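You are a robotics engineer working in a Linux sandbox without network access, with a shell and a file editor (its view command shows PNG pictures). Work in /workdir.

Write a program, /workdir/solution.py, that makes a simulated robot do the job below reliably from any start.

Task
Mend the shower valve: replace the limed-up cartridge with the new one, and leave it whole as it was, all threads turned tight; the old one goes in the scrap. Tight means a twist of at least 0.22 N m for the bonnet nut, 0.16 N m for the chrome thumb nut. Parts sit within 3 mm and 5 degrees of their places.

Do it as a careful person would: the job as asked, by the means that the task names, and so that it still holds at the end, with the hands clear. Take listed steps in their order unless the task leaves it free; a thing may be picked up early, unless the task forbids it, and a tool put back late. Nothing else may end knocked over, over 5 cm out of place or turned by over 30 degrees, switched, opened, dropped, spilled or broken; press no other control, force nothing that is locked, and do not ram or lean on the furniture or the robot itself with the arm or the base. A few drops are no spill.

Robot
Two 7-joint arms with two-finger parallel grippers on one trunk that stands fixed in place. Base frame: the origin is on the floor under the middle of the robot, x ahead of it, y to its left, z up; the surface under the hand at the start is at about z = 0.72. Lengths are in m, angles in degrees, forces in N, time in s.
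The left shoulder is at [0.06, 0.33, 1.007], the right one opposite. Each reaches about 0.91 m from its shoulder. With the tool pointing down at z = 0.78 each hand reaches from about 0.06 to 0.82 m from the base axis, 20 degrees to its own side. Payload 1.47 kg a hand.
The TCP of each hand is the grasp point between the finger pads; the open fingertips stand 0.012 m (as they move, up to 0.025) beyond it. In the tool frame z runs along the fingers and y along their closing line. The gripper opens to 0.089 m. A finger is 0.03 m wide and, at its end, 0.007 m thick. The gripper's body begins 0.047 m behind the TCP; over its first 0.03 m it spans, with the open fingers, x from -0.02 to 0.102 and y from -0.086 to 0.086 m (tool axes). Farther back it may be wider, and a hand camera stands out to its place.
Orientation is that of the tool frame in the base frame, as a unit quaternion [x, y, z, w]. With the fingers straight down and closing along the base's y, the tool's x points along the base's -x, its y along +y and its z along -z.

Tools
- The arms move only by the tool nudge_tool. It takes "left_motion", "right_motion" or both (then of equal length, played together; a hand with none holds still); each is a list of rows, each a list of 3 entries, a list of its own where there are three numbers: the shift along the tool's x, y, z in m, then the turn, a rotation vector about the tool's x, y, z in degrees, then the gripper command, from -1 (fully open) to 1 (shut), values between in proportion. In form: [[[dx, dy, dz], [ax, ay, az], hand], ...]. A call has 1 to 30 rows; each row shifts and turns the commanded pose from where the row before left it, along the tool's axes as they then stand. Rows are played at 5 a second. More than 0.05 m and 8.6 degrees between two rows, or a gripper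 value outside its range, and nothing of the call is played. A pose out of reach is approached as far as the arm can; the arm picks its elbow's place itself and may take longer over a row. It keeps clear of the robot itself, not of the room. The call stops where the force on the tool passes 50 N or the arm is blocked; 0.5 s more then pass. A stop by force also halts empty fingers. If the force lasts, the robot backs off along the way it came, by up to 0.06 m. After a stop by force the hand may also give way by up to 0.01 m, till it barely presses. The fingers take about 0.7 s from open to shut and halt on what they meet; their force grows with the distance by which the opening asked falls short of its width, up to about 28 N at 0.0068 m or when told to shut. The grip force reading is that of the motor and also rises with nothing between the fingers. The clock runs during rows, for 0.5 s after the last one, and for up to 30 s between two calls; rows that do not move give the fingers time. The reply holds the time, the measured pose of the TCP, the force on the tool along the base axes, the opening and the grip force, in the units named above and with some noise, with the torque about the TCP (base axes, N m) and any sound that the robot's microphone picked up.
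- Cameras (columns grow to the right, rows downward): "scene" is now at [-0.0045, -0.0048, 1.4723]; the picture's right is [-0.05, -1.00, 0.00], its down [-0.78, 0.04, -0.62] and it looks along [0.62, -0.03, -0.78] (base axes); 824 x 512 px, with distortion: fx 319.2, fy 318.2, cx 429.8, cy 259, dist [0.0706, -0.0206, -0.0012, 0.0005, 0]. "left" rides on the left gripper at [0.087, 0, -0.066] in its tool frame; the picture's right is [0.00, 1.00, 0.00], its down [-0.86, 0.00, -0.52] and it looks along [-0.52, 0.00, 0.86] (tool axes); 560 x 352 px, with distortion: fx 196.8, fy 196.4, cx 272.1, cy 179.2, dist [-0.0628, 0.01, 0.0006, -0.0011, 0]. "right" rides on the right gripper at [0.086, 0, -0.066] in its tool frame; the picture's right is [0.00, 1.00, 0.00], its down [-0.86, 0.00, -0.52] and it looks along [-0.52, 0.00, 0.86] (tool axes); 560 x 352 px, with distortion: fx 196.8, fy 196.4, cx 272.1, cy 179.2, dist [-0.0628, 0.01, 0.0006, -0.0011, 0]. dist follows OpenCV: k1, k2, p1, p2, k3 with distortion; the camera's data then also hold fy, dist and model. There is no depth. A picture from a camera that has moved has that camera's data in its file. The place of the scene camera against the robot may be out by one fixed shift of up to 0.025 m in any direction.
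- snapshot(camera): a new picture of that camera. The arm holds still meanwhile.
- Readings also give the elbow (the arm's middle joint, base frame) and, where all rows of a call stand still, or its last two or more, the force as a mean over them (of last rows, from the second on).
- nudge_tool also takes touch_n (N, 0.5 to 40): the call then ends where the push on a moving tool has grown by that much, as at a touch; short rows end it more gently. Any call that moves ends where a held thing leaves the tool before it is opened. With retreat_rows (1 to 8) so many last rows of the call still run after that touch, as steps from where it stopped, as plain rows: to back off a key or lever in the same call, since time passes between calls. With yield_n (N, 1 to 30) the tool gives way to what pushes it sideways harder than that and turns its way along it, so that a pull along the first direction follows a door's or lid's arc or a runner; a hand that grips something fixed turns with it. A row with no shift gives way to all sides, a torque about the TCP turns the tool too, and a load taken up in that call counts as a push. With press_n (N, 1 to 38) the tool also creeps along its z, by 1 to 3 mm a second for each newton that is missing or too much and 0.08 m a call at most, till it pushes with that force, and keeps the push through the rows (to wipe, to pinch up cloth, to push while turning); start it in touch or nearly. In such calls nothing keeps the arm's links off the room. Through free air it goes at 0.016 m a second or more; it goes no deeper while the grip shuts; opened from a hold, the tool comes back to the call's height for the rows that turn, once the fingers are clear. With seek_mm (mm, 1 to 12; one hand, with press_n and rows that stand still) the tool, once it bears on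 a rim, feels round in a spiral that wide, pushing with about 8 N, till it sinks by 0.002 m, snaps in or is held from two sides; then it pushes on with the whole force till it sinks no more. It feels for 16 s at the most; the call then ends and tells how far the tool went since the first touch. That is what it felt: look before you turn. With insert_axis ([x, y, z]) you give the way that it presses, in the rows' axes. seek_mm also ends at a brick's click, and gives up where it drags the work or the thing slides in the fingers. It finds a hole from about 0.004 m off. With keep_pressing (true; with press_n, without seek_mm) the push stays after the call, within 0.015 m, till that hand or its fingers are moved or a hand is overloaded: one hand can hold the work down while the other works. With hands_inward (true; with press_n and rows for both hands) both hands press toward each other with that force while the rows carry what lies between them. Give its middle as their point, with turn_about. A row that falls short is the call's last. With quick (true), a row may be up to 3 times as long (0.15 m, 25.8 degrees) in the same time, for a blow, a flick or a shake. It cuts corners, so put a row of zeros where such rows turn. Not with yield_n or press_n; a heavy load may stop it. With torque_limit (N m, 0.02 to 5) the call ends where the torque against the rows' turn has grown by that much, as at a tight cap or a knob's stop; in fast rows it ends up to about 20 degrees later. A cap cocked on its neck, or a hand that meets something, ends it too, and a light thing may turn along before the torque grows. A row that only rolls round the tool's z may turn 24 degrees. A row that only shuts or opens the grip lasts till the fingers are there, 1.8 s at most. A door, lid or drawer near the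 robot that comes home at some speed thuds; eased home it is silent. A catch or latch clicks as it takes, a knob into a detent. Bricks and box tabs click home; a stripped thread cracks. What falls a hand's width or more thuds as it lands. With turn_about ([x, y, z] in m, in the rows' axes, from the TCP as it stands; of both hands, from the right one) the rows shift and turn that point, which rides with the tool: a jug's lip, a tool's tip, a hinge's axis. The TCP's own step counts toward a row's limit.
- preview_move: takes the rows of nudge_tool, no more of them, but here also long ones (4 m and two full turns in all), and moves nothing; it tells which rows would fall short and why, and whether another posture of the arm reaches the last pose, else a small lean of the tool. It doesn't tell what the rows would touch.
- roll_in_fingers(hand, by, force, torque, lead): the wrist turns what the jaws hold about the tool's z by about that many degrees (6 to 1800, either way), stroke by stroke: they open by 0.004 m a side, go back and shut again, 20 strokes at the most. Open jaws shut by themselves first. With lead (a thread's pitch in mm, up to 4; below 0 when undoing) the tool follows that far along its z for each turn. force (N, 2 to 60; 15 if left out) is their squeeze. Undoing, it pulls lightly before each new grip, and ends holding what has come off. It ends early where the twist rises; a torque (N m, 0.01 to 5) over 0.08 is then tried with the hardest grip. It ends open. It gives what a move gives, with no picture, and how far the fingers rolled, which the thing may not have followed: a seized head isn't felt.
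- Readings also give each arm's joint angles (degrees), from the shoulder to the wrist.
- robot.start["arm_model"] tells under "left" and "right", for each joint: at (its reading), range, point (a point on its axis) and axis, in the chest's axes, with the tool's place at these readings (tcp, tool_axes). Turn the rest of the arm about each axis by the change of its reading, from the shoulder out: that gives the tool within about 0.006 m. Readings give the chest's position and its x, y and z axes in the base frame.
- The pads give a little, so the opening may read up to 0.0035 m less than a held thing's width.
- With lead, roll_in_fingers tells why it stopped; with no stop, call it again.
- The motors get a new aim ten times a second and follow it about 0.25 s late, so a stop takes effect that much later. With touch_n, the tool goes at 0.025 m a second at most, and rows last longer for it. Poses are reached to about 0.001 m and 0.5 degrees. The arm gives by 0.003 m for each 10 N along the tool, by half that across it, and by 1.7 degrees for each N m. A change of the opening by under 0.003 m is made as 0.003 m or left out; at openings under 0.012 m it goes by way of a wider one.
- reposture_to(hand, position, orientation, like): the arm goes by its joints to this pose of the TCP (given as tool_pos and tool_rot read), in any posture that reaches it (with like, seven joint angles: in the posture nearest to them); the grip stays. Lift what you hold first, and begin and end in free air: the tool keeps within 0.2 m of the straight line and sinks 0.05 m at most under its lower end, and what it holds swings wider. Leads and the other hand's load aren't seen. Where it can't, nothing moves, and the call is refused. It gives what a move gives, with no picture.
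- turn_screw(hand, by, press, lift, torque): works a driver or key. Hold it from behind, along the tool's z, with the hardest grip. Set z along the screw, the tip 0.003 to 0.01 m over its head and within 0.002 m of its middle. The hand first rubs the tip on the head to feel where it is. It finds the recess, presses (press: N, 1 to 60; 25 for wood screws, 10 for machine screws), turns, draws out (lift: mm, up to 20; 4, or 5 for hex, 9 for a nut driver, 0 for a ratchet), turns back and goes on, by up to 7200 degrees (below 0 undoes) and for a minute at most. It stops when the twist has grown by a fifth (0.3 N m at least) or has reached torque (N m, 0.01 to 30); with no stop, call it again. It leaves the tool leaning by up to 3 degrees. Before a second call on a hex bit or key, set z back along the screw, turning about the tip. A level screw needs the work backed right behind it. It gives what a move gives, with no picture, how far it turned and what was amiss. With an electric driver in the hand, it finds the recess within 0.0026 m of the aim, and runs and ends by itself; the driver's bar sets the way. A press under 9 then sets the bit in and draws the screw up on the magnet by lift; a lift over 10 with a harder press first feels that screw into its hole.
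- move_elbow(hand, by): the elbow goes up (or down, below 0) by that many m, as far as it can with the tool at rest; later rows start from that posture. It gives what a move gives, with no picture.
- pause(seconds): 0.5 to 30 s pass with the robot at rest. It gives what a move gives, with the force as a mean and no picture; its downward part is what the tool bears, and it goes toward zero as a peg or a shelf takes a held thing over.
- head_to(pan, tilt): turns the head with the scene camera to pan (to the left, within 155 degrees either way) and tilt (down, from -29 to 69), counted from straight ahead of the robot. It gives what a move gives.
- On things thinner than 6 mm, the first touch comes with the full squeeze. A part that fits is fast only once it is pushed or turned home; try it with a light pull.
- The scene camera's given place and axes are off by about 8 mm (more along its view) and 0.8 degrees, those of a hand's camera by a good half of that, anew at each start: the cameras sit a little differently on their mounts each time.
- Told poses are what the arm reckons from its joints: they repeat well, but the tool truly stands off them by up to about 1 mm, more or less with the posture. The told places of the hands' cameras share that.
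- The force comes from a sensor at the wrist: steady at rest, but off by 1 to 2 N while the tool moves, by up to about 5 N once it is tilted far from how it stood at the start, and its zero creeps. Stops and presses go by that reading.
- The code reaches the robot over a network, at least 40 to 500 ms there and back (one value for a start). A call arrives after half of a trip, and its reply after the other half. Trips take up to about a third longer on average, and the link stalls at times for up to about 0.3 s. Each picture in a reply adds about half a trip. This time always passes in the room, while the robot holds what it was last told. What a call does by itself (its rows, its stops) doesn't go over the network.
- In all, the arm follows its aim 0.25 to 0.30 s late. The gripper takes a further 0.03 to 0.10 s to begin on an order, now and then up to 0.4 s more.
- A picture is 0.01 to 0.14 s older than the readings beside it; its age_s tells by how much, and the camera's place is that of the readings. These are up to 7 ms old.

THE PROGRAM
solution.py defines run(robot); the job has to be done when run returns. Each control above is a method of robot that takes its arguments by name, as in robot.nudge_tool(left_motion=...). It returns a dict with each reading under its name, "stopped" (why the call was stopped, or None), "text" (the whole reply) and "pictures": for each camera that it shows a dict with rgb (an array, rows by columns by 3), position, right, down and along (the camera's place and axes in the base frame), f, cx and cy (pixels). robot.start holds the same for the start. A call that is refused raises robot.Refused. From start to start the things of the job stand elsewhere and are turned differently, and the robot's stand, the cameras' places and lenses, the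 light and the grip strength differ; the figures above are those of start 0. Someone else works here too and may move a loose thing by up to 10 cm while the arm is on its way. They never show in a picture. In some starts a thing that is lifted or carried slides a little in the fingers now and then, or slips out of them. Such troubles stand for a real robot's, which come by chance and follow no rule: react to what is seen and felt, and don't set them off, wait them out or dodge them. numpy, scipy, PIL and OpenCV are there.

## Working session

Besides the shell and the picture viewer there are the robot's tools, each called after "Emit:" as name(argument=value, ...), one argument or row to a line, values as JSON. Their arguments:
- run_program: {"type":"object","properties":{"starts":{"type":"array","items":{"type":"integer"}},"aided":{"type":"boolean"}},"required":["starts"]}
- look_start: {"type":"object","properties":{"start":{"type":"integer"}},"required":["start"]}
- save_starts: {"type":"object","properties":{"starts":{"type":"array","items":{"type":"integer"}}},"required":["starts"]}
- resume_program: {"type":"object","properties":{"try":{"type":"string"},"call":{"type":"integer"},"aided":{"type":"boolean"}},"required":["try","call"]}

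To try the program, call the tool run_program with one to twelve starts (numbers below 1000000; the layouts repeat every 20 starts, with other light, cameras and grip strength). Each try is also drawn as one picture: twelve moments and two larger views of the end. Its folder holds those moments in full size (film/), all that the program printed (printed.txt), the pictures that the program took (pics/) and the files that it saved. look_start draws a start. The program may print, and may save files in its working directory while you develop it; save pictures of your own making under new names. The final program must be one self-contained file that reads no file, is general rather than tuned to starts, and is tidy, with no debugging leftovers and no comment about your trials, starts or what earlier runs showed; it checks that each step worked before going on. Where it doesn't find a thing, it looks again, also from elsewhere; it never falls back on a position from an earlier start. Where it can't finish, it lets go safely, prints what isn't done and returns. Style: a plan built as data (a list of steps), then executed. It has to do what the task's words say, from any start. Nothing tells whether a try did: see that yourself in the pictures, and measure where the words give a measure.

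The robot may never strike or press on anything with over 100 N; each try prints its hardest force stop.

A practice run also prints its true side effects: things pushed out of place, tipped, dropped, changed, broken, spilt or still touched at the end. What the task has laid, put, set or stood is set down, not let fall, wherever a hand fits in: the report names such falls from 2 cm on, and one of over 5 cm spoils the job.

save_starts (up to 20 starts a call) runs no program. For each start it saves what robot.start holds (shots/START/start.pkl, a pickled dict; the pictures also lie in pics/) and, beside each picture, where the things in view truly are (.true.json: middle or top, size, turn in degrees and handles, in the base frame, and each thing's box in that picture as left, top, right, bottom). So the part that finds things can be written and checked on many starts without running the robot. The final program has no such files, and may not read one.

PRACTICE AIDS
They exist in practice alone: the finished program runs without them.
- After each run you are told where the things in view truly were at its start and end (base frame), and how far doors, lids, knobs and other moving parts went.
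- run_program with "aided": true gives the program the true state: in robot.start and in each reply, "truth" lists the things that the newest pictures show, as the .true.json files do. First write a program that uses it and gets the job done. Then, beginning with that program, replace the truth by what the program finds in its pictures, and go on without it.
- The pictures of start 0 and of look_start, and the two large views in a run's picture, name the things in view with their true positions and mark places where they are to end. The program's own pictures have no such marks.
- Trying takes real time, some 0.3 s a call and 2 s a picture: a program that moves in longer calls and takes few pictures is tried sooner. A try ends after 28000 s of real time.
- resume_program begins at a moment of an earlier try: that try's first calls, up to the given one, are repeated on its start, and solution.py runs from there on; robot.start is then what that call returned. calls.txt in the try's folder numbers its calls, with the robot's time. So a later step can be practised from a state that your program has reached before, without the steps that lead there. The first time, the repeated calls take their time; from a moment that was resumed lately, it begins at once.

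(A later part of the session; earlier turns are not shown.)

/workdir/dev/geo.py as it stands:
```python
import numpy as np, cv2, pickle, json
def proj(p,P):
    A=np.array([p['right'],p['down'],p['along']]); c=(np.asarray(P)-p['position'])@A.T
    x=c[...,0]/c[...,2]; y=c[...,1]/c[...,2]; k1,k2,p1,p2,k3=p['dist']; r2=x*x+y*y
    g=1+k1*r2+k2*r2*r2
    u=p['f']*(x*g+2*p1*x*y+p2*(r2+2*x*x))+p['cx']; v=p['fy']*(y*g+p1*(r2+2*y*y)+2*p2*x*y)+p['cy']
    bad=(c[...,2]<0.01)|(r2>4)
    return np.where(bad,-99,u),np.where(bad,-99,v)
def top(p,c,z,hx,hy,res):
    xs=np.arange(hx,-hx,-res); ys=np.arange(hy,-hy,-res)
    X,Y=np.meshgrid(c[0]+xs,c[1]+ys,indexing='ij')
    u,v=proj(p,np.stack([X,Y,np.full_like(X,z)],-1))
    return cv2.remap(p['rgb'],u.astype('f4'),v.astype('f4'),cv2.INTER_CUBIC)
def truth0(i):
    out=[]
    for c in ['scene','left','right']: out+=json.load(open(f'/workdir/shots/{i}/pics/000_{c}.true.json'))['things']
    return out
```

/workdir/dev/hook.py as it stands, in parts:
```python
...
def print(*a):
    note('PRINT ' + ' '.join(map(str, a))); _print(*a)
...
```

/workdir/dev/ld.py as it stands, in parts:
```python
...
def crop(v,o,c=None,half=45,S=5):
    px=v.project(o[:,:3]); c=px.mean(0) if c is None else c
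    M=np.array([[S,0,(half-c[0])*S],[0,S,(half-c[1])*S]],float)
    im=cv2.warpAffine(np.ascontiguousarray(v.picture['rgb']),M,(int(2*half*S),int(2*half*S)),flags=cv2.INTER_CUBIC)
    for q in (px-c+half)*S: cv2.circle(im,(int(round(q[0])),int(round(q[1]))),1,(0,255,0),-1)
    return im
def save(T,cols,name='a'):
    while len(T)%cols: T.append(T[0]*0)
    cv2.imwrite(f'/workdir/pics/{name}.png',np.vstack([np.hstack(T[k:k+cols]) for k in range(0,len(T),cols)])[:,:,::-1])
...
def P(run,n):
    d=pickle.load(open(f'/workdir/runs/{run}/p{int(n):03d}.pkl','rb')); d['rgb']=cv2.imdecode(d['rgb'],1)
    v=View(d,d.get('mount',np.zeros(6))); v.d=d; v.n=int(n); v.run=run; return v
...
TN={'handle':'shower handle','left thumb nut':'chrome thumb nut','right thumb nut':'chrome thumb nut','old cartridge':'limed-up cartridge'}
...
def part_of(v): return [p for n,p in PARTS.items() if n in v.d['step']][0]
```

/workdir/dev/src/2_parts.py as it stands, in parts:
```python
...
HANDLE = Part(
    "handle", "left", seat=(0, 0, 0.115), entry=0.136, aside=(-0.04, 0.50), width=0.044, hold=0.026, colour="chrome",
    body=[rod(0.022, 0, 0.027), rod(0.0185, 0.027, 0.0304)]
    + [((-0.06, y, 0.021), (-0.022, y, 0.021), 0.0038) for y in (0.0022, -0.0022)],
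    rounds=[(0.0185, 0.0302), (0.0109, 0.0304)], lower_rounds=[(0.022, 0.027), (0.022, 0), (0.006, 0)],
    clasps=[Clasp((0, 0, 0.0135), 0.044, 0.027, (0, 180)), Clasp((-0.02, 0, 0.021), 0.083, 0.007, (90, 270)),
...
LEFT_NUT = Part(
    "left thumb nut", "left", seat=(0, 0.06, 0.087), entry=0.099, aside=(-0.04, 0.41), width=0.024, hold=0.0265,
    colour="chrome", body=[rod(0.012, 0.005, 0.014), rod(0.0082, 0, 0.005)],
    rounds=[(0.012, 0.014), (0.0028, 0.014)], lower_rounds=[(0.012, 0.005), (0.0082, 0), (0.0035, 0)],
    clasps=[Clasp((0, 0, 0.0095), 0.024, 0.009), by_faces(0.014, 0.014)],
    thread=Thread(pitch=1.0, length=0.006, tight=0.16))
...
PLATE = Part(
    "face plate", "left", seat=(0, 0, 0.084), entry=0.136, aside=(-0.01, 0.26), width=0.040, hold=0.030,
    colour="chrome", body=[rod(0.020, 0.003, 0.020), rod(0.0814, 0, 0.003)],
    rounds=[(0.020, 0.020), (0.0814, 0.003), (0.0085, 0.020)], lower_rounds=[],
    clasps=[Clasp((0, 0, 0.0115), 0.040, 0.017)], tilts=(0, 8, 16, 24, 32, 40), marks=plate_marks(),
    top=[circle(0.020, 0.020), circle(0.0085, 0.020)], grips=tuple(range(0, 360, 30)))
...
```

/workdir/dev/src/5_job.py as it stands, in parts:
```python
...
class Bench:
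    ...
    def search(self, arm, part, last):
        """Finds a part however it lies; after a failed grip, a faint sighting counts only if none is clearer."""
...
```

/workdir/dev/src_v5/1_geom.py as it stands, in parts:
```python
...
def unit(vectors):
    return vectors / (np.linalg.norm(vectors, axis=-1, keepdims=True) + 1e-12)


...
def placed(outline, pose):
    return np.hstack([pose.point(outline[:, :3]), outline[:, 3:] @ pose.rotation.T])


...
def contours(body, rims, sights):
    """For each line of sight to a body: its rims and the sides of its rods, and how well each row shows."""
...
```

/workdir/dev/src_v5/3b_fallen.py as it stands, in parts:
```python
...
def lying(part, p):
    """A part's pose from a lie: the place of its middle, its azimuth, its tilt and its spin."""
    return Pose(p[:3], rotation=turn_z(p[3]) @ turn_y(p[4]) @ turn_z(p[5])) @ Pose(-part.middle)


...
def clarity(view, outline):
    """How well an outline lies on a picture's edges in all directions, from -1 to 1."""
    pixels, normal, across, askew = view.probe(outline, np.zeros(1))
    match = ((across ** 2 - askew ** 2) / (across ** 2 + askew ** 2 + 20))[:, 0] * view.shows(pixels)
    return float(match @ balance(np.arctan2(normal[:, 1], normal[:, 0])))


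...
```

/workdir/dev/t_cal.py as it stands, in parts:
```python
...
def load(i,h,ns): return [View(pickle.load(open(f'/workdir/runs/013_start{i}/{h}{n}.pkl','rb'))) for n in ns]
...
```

```bash
cd /workdir/dev; cat > t_roll.py <<'EOF'
import glob,re,sys
R=[]
for f in sorted(glob.glob(f'/workdir/runs/{sys.argv[1]}*/trace.txt')):
    cur=None;n=0
    for l in open(f):
        if l[0].isdigit(): n=int(l.split()[0])
        m=re.search(r'ROLL x=(\S+) s=(\S+) end=(\[.*?\]) dist=(\S+) tilt=(\S+) over=(.*)',l)
        if m: cur=[float(m[1]),float(m[2]),m[3].replace(' ',''),m[4],m[5],f.split('/')[3][-2:]+'@%d'%n,'']; R.append(cur)
        elif cur:
            if 'TROUBLE' in l: cur[-1]+='X'
            elif 'NOTFOUND' in l: cur[-1]+='N'
            elif '* regrip' in l: cur[-1]+='r'
            elif 'PRINT' in l and 'mended' not in l: cur[-1]+='!'
for x in sorted({r[0] for r in R}):
    print('x',x)
    for r in sorted(r for r in R if r[0]==x):
        floor=r[2]!='[]' and eval(r[2])[2]<-0.3
        print('  %.3f %s d%s t%s %s %s'%tuple(r[1:]),'FLOOR' if floor else '')
EOF
python3 t_roll.py 038; grep -h "passe\|50 N\|force on the tool" ../runs/038_start8[05]/trace.txt | cut -c1-260
```

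```text
x -0.09
  -0.012 [-0.0,0.06,0.1] d0.007 t0 80@223  
  -0.012 [0.003,-0.073,0.096] d0.018 t26 86@332 r 
  -0.009 [-0.032,-0.069,0.093] d0.023 t180 88@552 r 
  -0.008 [] d[] t[] 90@209 NX 
  -0.003 [-0.016,-0.067,0.099] d0.008 t90 86@136 r 
  0.000 [-0.0,0.06,0.1] d0.021 t0 84@519  
  0.014 [] d[] t[] 90@323 NX 
  0.020 [-0.029,-0.054,0.093] d0.012 t0 88@80 r 
  0.024 [-0.026,-0.06,0.093] d0.02 t0 86@232 r 
  0.031 [-0.075,0.016,0.006] d0.05 t0 91@590 NX 
  0.033 [-0.15,-0.76,-0.709] d0.708 t90 87@81  FLOOR
  0.037 [-0.042,0.063,0.094] d0.015 t0 85@501 r 
  0.043 [-0.209,0.072,-0.662] d0.198 t90 84@82  FLOOR
  0.067 [-0.022,0.096,0.025] d0.074 t180 80@358 r!r!r!r!r!r!X 
  0.089 [-0.145,-0.007,0.007] d0.103 t180 83@509 r 
  0.095 [-0.094,-0.062,0.006] d0.024 t0 86@190 r 
x 0.0
  -0.014 [-0.0,0.06,0.099] d0.005 t0 91@398  
  -0.010 [0.0,-0.06,0.1] d0.009 t0 89@83  
  0.010 [0.002,0.077,0.094] d0.013 t0 80@154 r 
  0.017 [-1.97,0.671,-0.707] d2.052 t90 89@311  FLOOR
  0.018 [-0.535,0.115,-0.667] d0.535 t0 81@490  FLOOR
  0.033 [0.097,0.415,0.013] d0.317 t90 84@648 r!r!r!NX 
  0.037 [] d[] t[] 86@585 NX 
  0.039 [-0.025,0.066,0.025] d0.058 t0 85@579 NX 
  0.047 [0.108,0.196,0.01] d0.128 t48 91@337 r 
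  0.056 [0.044,0.156,0.006] d0.05 t180 88@638 r!rr! 
  0.059 [0.54,0.305,-0.714] d0.566 t0 88@750  FLOOR
  0.065 [0.008,0.249,0.006] d0.105 t0 88@626  
  0.073 [-0.124,-0.27,0.012] d0.171 t90 86@424 r 
  0.074 [-0.564,1.731,-0.708] d1.675 t90 87@103  FLOOR
  0.075 [0.54,-0.162,0.012] d0.54 t90 82@79 NX 
  0.077 [0.399,-0.17,-0.708] d0.398 t90 88@605  FLOOR
  0.085 [0.013,0.189,0.013] d0.027 t90 83@557 NX 
  0.099 [] d[] t[] 89@262 r 
x 0.04
  -0.008 [-0.0,0.06,0.1] d0.012 t0 84@499  
  -0.005 [0.005,-0.069,0.098] d0.012 t65 86@83 r 
  0.002 [0.039,-0.051,0.093] d0.02 t180 86@369 r 
  0.007 [0.015,-0.056,0.094] d0.013 t0 83@130 r 
  0.007 [0.035,-0.049,0.093] d0.014 t180 88@158 r 
  0.017 [0.022,0.059,0.093] d0.016 t0 91@422 r 
  0.022 [0.028,-0.06,0.093] d0.011 t0 91@80 r 
  0.024 [0.019,-0.059,0.093] d0.022 t0 88@246 r 
  0.027 [0.133,-0.108,0.011] d0.102 t90 91@130 r!NX! 
  0.033 [0.018,0.061,0.094] d0.025 t0 84@199 r 
  0.033 [0.034,-0.062,0.093] d0.011 t0 90@80 r 
  0.033 [0.167,0.075,0.012] d0.128 t90 82@265 r!rr 
  0.034 [0.029,0.061,0.094] d0.017 t0 81@317 r 
  0.034 [0.037,-0.067,0.093] d0.007 t0 88@385 r 
  0.035 [0.035,-0.053,0.094] d0.023 t0 83@351 r 
  0.040 [0.253,0.139,0.011] d0.221 t48 84@586 r 
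  0.044 [0.117,0.101,0.007] d0.079 t180 80@249 r 
  0.054 [0.196,0.239,0.007] d0.213 t0 85@490  
  0.072 [0.184,-0.329,0.007] d0.26 t180 83@78 r 
  0.076 [0.087,0.283,0.007] d0.172 t0 81@275 r 
  0.077 [0.133,-0.115,0.013] d0.251 t90 81@392 r!rr 
  0.081 [0.041,-0.101,0.025] d0.02 t0 81@96 r!r 
  0.086 [0.038,-0.021,0.025] d0.105 t180 89@185 NX 
  0.086 [0.072,-0.016,0.01] d0.116 t42 85@79 r!r!r!r!r!r!X 
  0.097 [-0.037,0.398,0.007] d0.272 t180 84@344 r!r 
  0.098 [] d[] t[] 81@186 NX 
x 0.09
  0.008 [0.017,-0.057,0.094] d0.01 t0 89@102 r 
  0.009 [0.018,-0.058,0.093] d0.011 t0 88@471 r 
  0.009 [0.043,0.061,0.094] d0.014 t180 84@103 r 
  0.023 [0.031,0.06,0.093] d0.012 t0 82@190 r 
  0.024 [0.023,-0.061,0.093] d0.021 t0 88@305 r 
  0.028 [0.04,0.064,0.093] d0.009 t0 91@509 r 
  0.032 [0.021,0.061,0.094] d0.032 t0 80@297 r 
  0.038 [0.051,-0.122,0.026] d0.063 t13 86@282 r 
  0.039 [0.039,-0.06,0.094] d0.02 t0 83@274 r 
  0.044 [0.092,0.065,0.007] d0.028 t0 83@434 r 
  0.062 [-0.669,-0.263,-0.707] d0.778 t90 83@412  FLOOR
  0.068 [] d[] t[] 86@468 r!r!r!r!r!r!X 
  0.071 [0.156,0.072,0.007] d0.067 t0 84@186  
  0.074 [0.126,0.149,0.007] d0.092 t180 84@274 r 
  0.074 [0.213,-0.093,0.006] d0.213 t0 82@337 NX 
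  0.081 [0.025,-0.016,0.031] d0.085 t90 80@83 NX 
  0.082 [] d[] t[] 90@134 rr 
  0.092 [0.101,-0.063,0.007] d0.023 t0 83@205 r 
424 t1845 l recover>turn_up>settle p 0.4955 0.0325 0.8263 e 2.7 49.9 164.3 F 0.7 0.9 1.8 Tz -0.09 g 0.0441 1 j7 160 stops so far: 1, the hardest at 51 N | stopped in row 1 (left hand): the force on the tool passed its limit at 51 N (the readings are from after
106 t475 r recover>turn_up>travel p 0.5516 -0.0627 0.8310 e 0.7 -3.1 163.3 F -0.5 1.5 6.2 Tz 0.03 g 0.0328 0 j7 47 stops so far: 1, the hardest at 61 N | stopped in row 25 (right hand): the force on the tool passed its limit at 61 N (the readings are from afte
175 t705 r recover>turn_up>travel p 0.5573 -0.0612 0.8321 e 4.5 13.3 165.5 F -0.7 0.9 6.6 Tz -0.04 g 0.0380 0 j7 58 stops so far: 2, the hardest at 61 N | stopped in row 25 (right hand): the force on the tool passed its limit at 61 N (the readings are from aft
266 t1033 r recover>turn_up>travel p 0.5521 -0.0616 0.8300 e 0.9 -3.2 164.8 F -0.7 0.9 6.6 Tz -0.02 g 0.0408 0 j7 43 stops so far: 3, the hardest at 73 N | stopped in row 24 (right hand): the force on the tool passed its limit at 73 N (the readings are from af
348 t1331 r recover>turn_up>travel p 0.5543 -0.0612 0.8301 e 0.3 -7.2 -166.4 F -0.7 0.7 6.6 Tz -0.02 g 0.0320 0 j7 17 stops so far: 4, the hardest at 73 N | stopped in row 19 (right hand): the force on the tool passed its limit at 66 N (the readings are from a
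411 t1543 r recover>turn_up>travel p 0.5515 -0.0607 0.8303 e 0.2 -3.1 164.7 F -1.2 1.7 5.9 Tz -0.02 g 0.0400 0 j7 44 stops so far: 5, the hardest at 73 N | stopped in row 24 (right hand): the force on the tool passed its limit at 60 N (the readings are from af
```

```bash
cd /workdir/dev; show(){ echo "#### $1 $2"; awk -v a=$2 '/^[0-9]+ /{n=$1} n>=a{print} n>=a&&/TROUBLE/{exit}' ../runs/038_start$1/trace.txt | grep '\* \(close\|chang\|regrip\|PRINT\|ROLL\)\|T chrome' | sed 's/^ *//; s/cycle.*nut: //' | cut -c1-110 | head -${3:-8}; }; show 83 557 6; show 91 130 10; show 84 648 17; show 91 590 5; show 90 209 5; show 90 323 4; show 81 186 4; show 86 585 4; show 86 468 5; grep -h "valve left" ../runs/038_start{81,86,90}/trace.txt | cut -c1-50
```

```text
#### 83 557
* ROLL x=0.00 s=0.085 end=[0.013, 0.189, 0.013] dist=0.027 tilt=90 over=[0.0, 0.0]
* changes [(0.425, [0.578, 0.138]), (0.095, [0.509, 0.399]), (0.087, [0.716, 0.39]), (0.084, [0.758, 0.387]), 
* close [0.5902, 0.1389, 0.732, 15.4029, 90.3425, 0.0] 0.38
* close [0.5041, 0.4299, 0.7552, -3.7791, 0.0, -0.0] 0.12
* close [0.6845, 0.371, 0.7325, 328.6553, 49.6183, -0.0] 0.12
* close [0.7822, 0.3809, 0.7358, 57.5096, 123.2178, -0.0] 0.11
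#### 91 130
* ROLL x=0.04 s=0.027 end=[0.133, -0.108, 0.011] dist=0.102 tilt=90 over=[0.0, 0.0]
* changes [(0.34, [0.607, -0.114]), (0.121, [0.601, 0.441]), (0.107, [0.685, 0.303]), (0.092, [0.595, 0.399]),
* close [0.6158, -0.137, 0.734, 164.8263, 78.7058, 0.0] 0.28
* close [0.6101, -0.1078, 0.7317, 255.4847, 0.0, 0.0] 0.36
* close [0.4256, 0.1179, 0.7314, -7.9604, 0.0, -0.0] 0.19
* close [0.6207, -0.1387, 0.7332, 342.2924, 104.9304, 0.0] 0.24
* close [0.6097, -0.108, 0.7256, 1.271, 180.0, -0.0] 0.31
* close [0.3847, 0.0089, 0.7317, 14.3606, 0.0, 0.0] 0.18
* close [0.6091, -0.1085, 0.7319, 181.7942, 85.7283, 0.0] 0.40
* regrip 1.99 awk 4.50 tilt 50 width 0.024 end -28.0
#### 84 648
* ROLL x=0.00 s=0.033 end=[0.097, 0.415, 0.013] dist=0.317 tilt=90 over=[0.0, 0.15]
* changes [(0.732, [0.474, 0.423]), (0.672, [0.261, 0.534]), (0.428, [0.252, 0.492]), (0.263, [0.21, -0.453]),
* close [0.4698, 0.4177, 0.7326, 137.6454, 90.2767, 0.0] 0.38
* close [0.2589, 0.517, 0.7327, 329.9771, 17.6151, 0.0] 0.41
* regrip 0.84 awk 0.00 tilt 10 width 0.024 end 8.0
* PRINT the fingers met something on their way down to the left thumb nut
* close [0.2593, 0.5203, 0.731, 291.1553, 66.6707, -0.0] 0.33
* changes [(0.743, [0.471, 0.423]), (0.687, [0.261, 0.534]), (0.468, [0.252, 0.492]), (0.263, [0.597, 0.423]),
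* close [0.4685, 0.4186, 0.7335, 139.8132, 80.49, -0.0] 0.33
* close [0.2587, 0.5181, 0.7315, 310.699, 24.1067, 0.0] 0.39
* close [0.2571, 0.5117, 0.7311, 31.7701, 18.6334, -0.0] 0.44
* close [0.2598, 0.5214, 0.7308, 295.8109, 70.1615, -0.0] 0.29
* close [0.5798, 0.4359, 0.736, 87.326, 108.4394, 0.0] 0.11
* close [0.2558, 0.507, 0.7281, 7.1845, 0.0, 0.0] 0.31
* close [0.2672, 0.5101, 0.7306, 9.9804, -0.0, 0.0] 0.30
* close [0.2669, 0.5072, 0.7305, 4.9499, -0.0, 0.0] 0.32
* close [0.2542, 0.509, 0.7269, 8.9497, 0.0, 0.0] 0.34
#### 91 590
* ROLL x=-0.09 s=0.031 end=[-0.075, 0.016, 0.006] dist=0.05 tilt=0 over=[0.0, 0.0]
* changes [(0.382, [0.64, -0.024]), (0.329, [0.661, 0.057]), (0.145, [0.691, 0.303]), (0.133, [0.697, 0.453]),
* close [0.6677, -0.0128, 0.7332, 347.9873, 98.4307, 0.0] 0.30
* close [0.6735, 0.0102, 0.7328, 129.7294, 47.2275, 0.0] 0.35
* close [0.6861, 0.0341, 0.7334, 359.1504, 107.0987, 0.0] 0.25
#### 90 209
* ROLL x=-0.09 s=-0.008 end=[] dist=[] tilt=[] over=[]
* close [0.5676, 0.0015, 0.7868, 10.9587, 49.4637, -0.0] 0.22
* changes [(0.499, [0.537, 0.668]), (0.088, [0.684, 0.47]), (0.086, [0.507, 0.491]), (0.08, [0.783, 0.44]), (0
* close [0.6228, 0.1839, 0.7326, 90.755, 99.0214, 0.0] 0.36
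* close [0.4164, -0.4965, 0.7333, 180.3656, 69.6969, 0.0] 0.17
#### 90 323
* ROLL x=-0.09 s=0.014 end=[] dist=[] tilt=[] over=[]
* changes [(0.138, [0.522, 0.668]), (0.08, [0.489, 0.494]), (0.079, [0.771, 0.479]), (0.077, [0.792, 0.47]), (
* close [0.4917, 0.6894, 0.7301, -0.0022, -0.0, 0.0] 0.14
* close [0.5071, 0.5183, 0.7261, -0.1842, 180.0, 0.0] 0.07
#### 81 186
* ROLL x=0.04 s=0.098 end=[] dist=[] tilt=[] over=[]
* changes [(1.187, [0.524, 0.644]), (0.795, [0.776, 0.662]), (0.194, [0.779, 0.344]), (0.126, [0.779, 0.488]),
* close [0.6301, 0.1773, 0.7325, 179.1224, 91.866, 0.0] 0.35
* close [0.5902, -0.0875, 0.7847, 8.1582, 0.0, 0.0] 0.18
#### 86 585
* ROLL x=0.00 s=0.037 end=[] dist=[] tilt=[] over=[]
* changes [(0.579, [0.504, 0.662]), (0.092, [0.795, 0.668]), (0.056, [0.447, 0.536])]
* close [0.4724, 0.6898, 0.7326, 271.5511, 81.9979, -0.0] 0.14
* close [0.7846, 0.6897, 0.7328, 89.6558, 69.2995, -0.0] 0.12
#### 86 468
* ROLL x=0.09 s=0.068 end=[] dist=[] tilt=[] over=[]
* changes [(1.123, [0.531, 0.668]), (0.063, [0.789, 0.479]), (0.058, [0.447, 0.533]), (0.056, [0.444, 0.515])]
* close [0.7257, -0.1217, 0.7259, 233.1086, 180.0, 0.0] 0.75
* regrip 3.95 awk 3.11 tilt 8 width 0.024 end 68.0
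* PRINT the fingers met something on their way down to the right thumb nut
      * valve left [0.5751 0.05   0.7203] 0.12 mou
      * valve left [0.5755 0.0503 0.7206] 0.05 mou
      * valve left [0.5764 0.0499 0.7206] 0.11 mou
```

```bash
cd /workdir/dev; cat > t_side.py <<'EOF'
exec(open('ld.py').read())
import re
def closes(run,a):
    S=[];n=0
    for l in open(f'/workdir/runs/{run}/trace.txt'):
        if l[0].isdigit():
            n=int(l.split()[0])
            if ' snap ' in l: S.append(n)
        m=re.search(r'\* close (\[.*\]) (\S+)',l)
        if m and n>=a: yield S[-3:],np.array(eval(m[1])),float(m[2])
if __name__=='__main__':
  T=[]
  for run,a,k in (('038_start83',557,0),('038_start84',648,0),('038_start84',648,1),('038_start91',130,6)):
    ns,lie,c=list(closes(run,a))[k]; part=LEFT_NUT
    for n in ns:
        v=P(run,n); e,s=contours(part.body,part.rims,unit(v.position-lie[:3])[None]@lying(part,lie).rotation)
        o=placed(e[s>0.5],lying(part,lie)); T.append(crop(v,o,half=26,S=4.5)); print(run,n,round(clarity(v,o),2),end='; ')
  save(T,6)
EOF
python3 t_side.py
```

```text
038_start83 563 0.35; 038_start83 565 0.35; 038_start83 567 0.41; 038_start84 654 0.37; 038_start84 656 0.23; 038_start84 658 0.55; 038_start84 660 0.81; 038_start84 663 0.24; 038_start84 665 0.19; 038_start91 192 0.34; 038_start91 194 0.55; 038_start91 197 0.32; 
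```

View /workdir/pics/a.png

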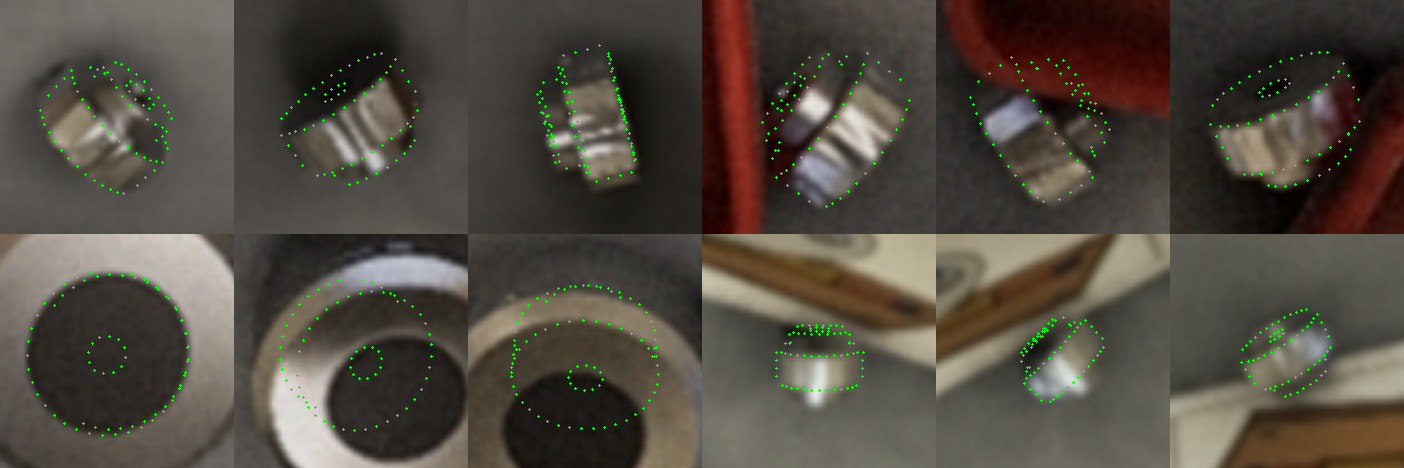

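```bash
cd /workdir/dev; cat > t_ds.py <<'EOF'
exec(open('ld.py').read())
import re
D=[]
for f in sorted(glob.glob('/workdir/runs/0[23]*/trace.txt')):
    run=f.split('/')[3]
    if int(run[:3])<28: continue
    S=[];n=0;src='last';ch=[]
    for l in open(f):
        if l[0].isdigit():
            n=int(l.split()[0])
            if ' snap ' in l: S.append(n)
            if 'leads>jaws' in l: src='last'
        if '* changes' in l: src='change'; ch=eval(l.split('changes')[1])
        if '* wide' in l: src='wide'
        m=re.search(r'\* close (\[.*\]) (\S+)',l)
        if m and float(m[2])>0.15:
            lie=np.array(eval(m[1])); V=[P(run,k) for k in S[-3:]]
            try: part=part_of(V[0])
            except IndexError: continue
            cl=[]
            for v in V:
                e,s=contours(part.body,part.rims,unit(v.position-lie[:3])[None]@lying(part,lie).rotation)
                cl.append(clarity(v,placed(e[s>0.5],lying(part,lie))))
            T=[t for v in V for t in v.d['truth'] or [] if t['name']==TN.get(part.name,part.name)]
            d=min([np.linalg.norm(np.array(t['centre'])-lie[:3]) for t in T],default=9)
            D.append(dict(run=run,n=n,part=part.name,lie=lie,c=float(m[2]),cl=cl,d=d,src=src,true=d<(0.045 if 'cart' in part.name else 0.03 if part in(HANDLE,PLATE) else 0.009)))
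pickle.dump(D,open('/tmp/ds.pkl','wb'))
EOF
python3 t_ds.py; python3 - <<'EOF'
import pickle,numpy as np
D=pickle.load(open('/tmp/ds.pkl','rb'))
for name,fn in (('mean',lambda d:d['c']),('median',lambda d:np.median(d['cl'])*d['c']/np.mean(d['cl'])),('low2',lambda d:np.mean(sorted(d['cl'])[:2])*d['c']/np.mean(d['cl']))):
    print(name)
    for src in ('last','change','wide'):
        t=sorted(fn(d) for d in D if d['src']==src and d['true']); f=sorted((fn(d) for d in D if d['src']==src and not d['true']),reverse=True)
        print('  ',src,'true',len(t),' '.join('%d'%(100*x) for x in t[:14]),'| false',len(f),' '.join('%d'%(100*x) for x in f[:22]))
for d in D:
    if (d['true'] and d['c']<0.40) or (not d['true'] and d['c']>0.44): print(d['run'][:3]+d['run'][9:],d['n'],d['part'][:9],d['src'],int(d['true']),d['lie'][:3].round(3),int(d['lie'][4]),np.round(d['cl'],2),round(d['d'],3))
EOF
```

```text
mean
   last true 275 31 36 37 39 39 39 40 40 41 43 44 44 46 46 | false 56 77 73 73 71 71 71 69 68 64 60 60 59 57 56 53 50 40 40 37 36 34 33
   change true 73 28 33 34 36 36 38 38 39 40 40 40 45 49 50 | false 119 68 65 64 63 63 61 57 56 44 43 42 41 39 39 38 38 37 36 36 36 36 36
   wide true 61 26 31 33 33 36 38 40 43 45 45 45 45 46 46 | false 175 79 75 69 69 43 41 41 40 39 39 38 38 38 37 37 37 37 37 36 36 36 36
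median
   last true 275 29 30 33 34 35 37 37 38 38 39 41 41 41 42 | false 56 82 78 75 75 74 69 68 67 62 58 57 56 55 55 46 45 39 39 38 36 35 35
   change true 73 30 31 32 33 34 36 36 36 36 40 42 43 45 46 | false 119 72 66 65 64 59 57 55 52 48 44 37 36 36 35 34 34 33 33 31 31 30 30
   wide true 61 2 21 26 29 33 34 35 40 40 41 41 41 41 41 | false 175 81 78 74 69 44 44 43 42 42 42 40 40 40 38 38 37 37 37 37 37 36 36
low2
   last true 275 18 20 21 23 24 25 25 27 29 29 30 30 30 34 | false 56 73 69 69 69 68 67 66 64 58 57 54 54 52 52 43 39 37 36 33 31 30 29
   change true 73 26 26 29 29 30 31 31 35 35 36 38 39 39 42 | false 119 65 62 61 58 56 53 51 48 34 34 34 31 29 28 27 27 27 27 26 25 25 25
   wide true 61 2 8 21 22 23 23 24 25 26 26 26 27 27 28 | false 175 76 71 67 65 40 38 38 37 37 36 36 36 35 35 34 34 34 34 33 33 33 33
0280 204 left thum last 0 [0.471 0.301 0.723] 180 [0.46 0.72 0.33] 9
0280 210 left thum last 0 [0.471 0.301 0.724] 180 [0.54 0.75 0.62] 9
0285 85 handle last 1 [0.501 0.276 0.742] 91 [0.34 0.38 0.32] 0.02
0285 332 left thum last 0 [0.456 0.45  0.724] 180 [0.57 0.67 0.52] 9
0285 338 left thum last 0 [0.456 0.45  0.724] 180 [0.5  0.68 0.55] 9
0285 799 old cartr last 0 [ 0.41  -0.257  0.742] 0 [0.68 0.69 0.76] 0.483
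0285 827 old cartr wide 0 [ 0.41  -0.257  0.742] 0 [0.57 0.75 0.77] 0.484
0287 228 left thum last 0 [0.502 0.146 0.724] 180 [0.49 0.62 0.57] 9
0299 250 old cartr last 1 [0.399 0.558 0.742] 0 [0.43 0.38 0.38] 0.028
0299 256 old cartr last 1 [0.397 0.557 0.741] 0 [0.52 0.3  0.28] 0.029
0299 539 right thu last 0 [ 0.457 -0.388  0.724] 180 [0.53 0.71 0.56] 9
03011 113 right thu change 0 [ 0.581 -0.198  0.725] 180 [0.74 0.74 0.58] 9
03011 182 right thu last 0 [ 0.415 -0.262  0.724] 180 [0.46 0.71 0.4 ] 9
03012 212 right thu change 0 [ 0.446 -0.204  0.723] 180 [0.41 0.72 0.56] 9
03033 158 old cartr last 1 [0.426 0.001 0.777] 0 [0.33 0.34 0.39] 0.029
03245 268 right thu change 0 [ 0.481 -0.254  0.724] 180 [0.52 0.71 0.53] 9
03245 317 right thu change 0 [ 0.425 -0.316  0.724] 180 [0.46 0.76 0.66] 9
03250 370 left thum change 1 [0.542 0.31  0.73 ] 0 [0.35 0.22 0.32] 0.006
03760 90 left thum change 0 [0.42  0.09  0.723] 180 [0.58 0.64 0.72] 9
03761 177 right thu wide 0 [0.675 0.054 0.726] 180 [0.71 0.66 0.7 ] 9
03761 190 right thu last 0 [0.675 0.054 0.726] 180 [0.74 0.69 0.69] 9
03764 91 left thum change 0 [0.247 0.367 0.722] 180 [0.58 0.66 0.67] 9
03880 411 left thum last 1 [0.503 0.046 0.743] 180 [-0.    0.41  0.76] 0.002
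03881 415 left thum change 0 [ 0.708 -0.069  0.733] 80 [0.51 0.58 0.76] 9
03881 428 left thum last 0 [ 0.708 -0.068  0.732] 87 [0.67 0.69 0.67] 9
03883 567 left thum change 1 [0.59  0.139 0.732] 90 [0.35 0.35 0.41] 0.003
03883 599 left thum wide 1 [0.59  0.138 0.732] 92 [0.43 0.3  0.35] 0.002
03884 658 left thum change 1 [0.47  0.418 0.733] 90 [0.37 0.23 0.55] 0.004
03884 689 left thum change 1 [0.468 0.419 0.734] 80 [0.34 0.28 0.36] 0.005
03884 795 left thum change 1 [0.47  0.418 0.732] 90 [0.33 0.27 0.57] 0.003
03884 922 left thum change 1 [0.47  0.418 0.733] 90 [0.36 0.17 0.56] 0.003
03885 622 left thum wide 1 [0.448 0.018 0.75 ] 0 [0.02 0.03 0.72] 0.005
03885 668 left thum wide 1 [ 0.549 -0.066  0.733] 20 [-0.05  0.98  0.21] 0.004
03886 484 right thu wide 0 [ 0.726 -0.122  0.726] 180 [0.61 0.81 0.82] 9
03886 496 right thu last 0 [ 0.726 -0.122  0.725] 180 [0.6  0.78 0.81] 9
03886 512 right thu last 0 [ 0.725 -0.122  0.725] 180 [0.54 0.79 0.75] 9
03886 526 right thu last 0 [ 0.725 -0.122  0.725] 180 [0.58 0.81 0.76] 9
03886 538 right thu last 0 [ 0.726 -0.122  0.725] 180 [0.65 0.83 0.84] 9
03886 551 right thu last 0 [ 0.726 -0.122  0.725] 180 [0.64 0.79 0.75] 9
03888 698 left thum last 0 [0.354 0.359 0.724] 180 [0.59 0.65 0.57] 9
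03889 272 left thum change 0 [0.332 0.15  0.724] 180 [0.57 0.6  0.73] 9
03890 150 right thu wide 0 [0.674 0.114 0.728] 180 [0.74 0.79 0.84] 9
03891 150 right thu change 1 [ 0.61  -0.108  0.732] 0 [0.28 0.33 0.45] 0.002
03891 177 right thu wide 1 [ 0.61  -0.108  0.726] 180 [0.27 0.4  0.27] 0.007
03891 212 right thu last 1 [ 0.609 -0.109  0.732] 84 [0.34 0.57 0.27] 0.001
03891 222 right thu change 1 [ 0.612 -0.109  0.732] 76 [0.3  0.31 0.41] 0.004
03891 265 right thu wide 1 [ 0.61  -0.108  0.726] 180 [0.33 0.35 0.3 ] 0.007
03891 292 right thu wide 1 [ 0.612 -0.11   0.732] 101 [0.26 0.28 0.41] 0.004
```

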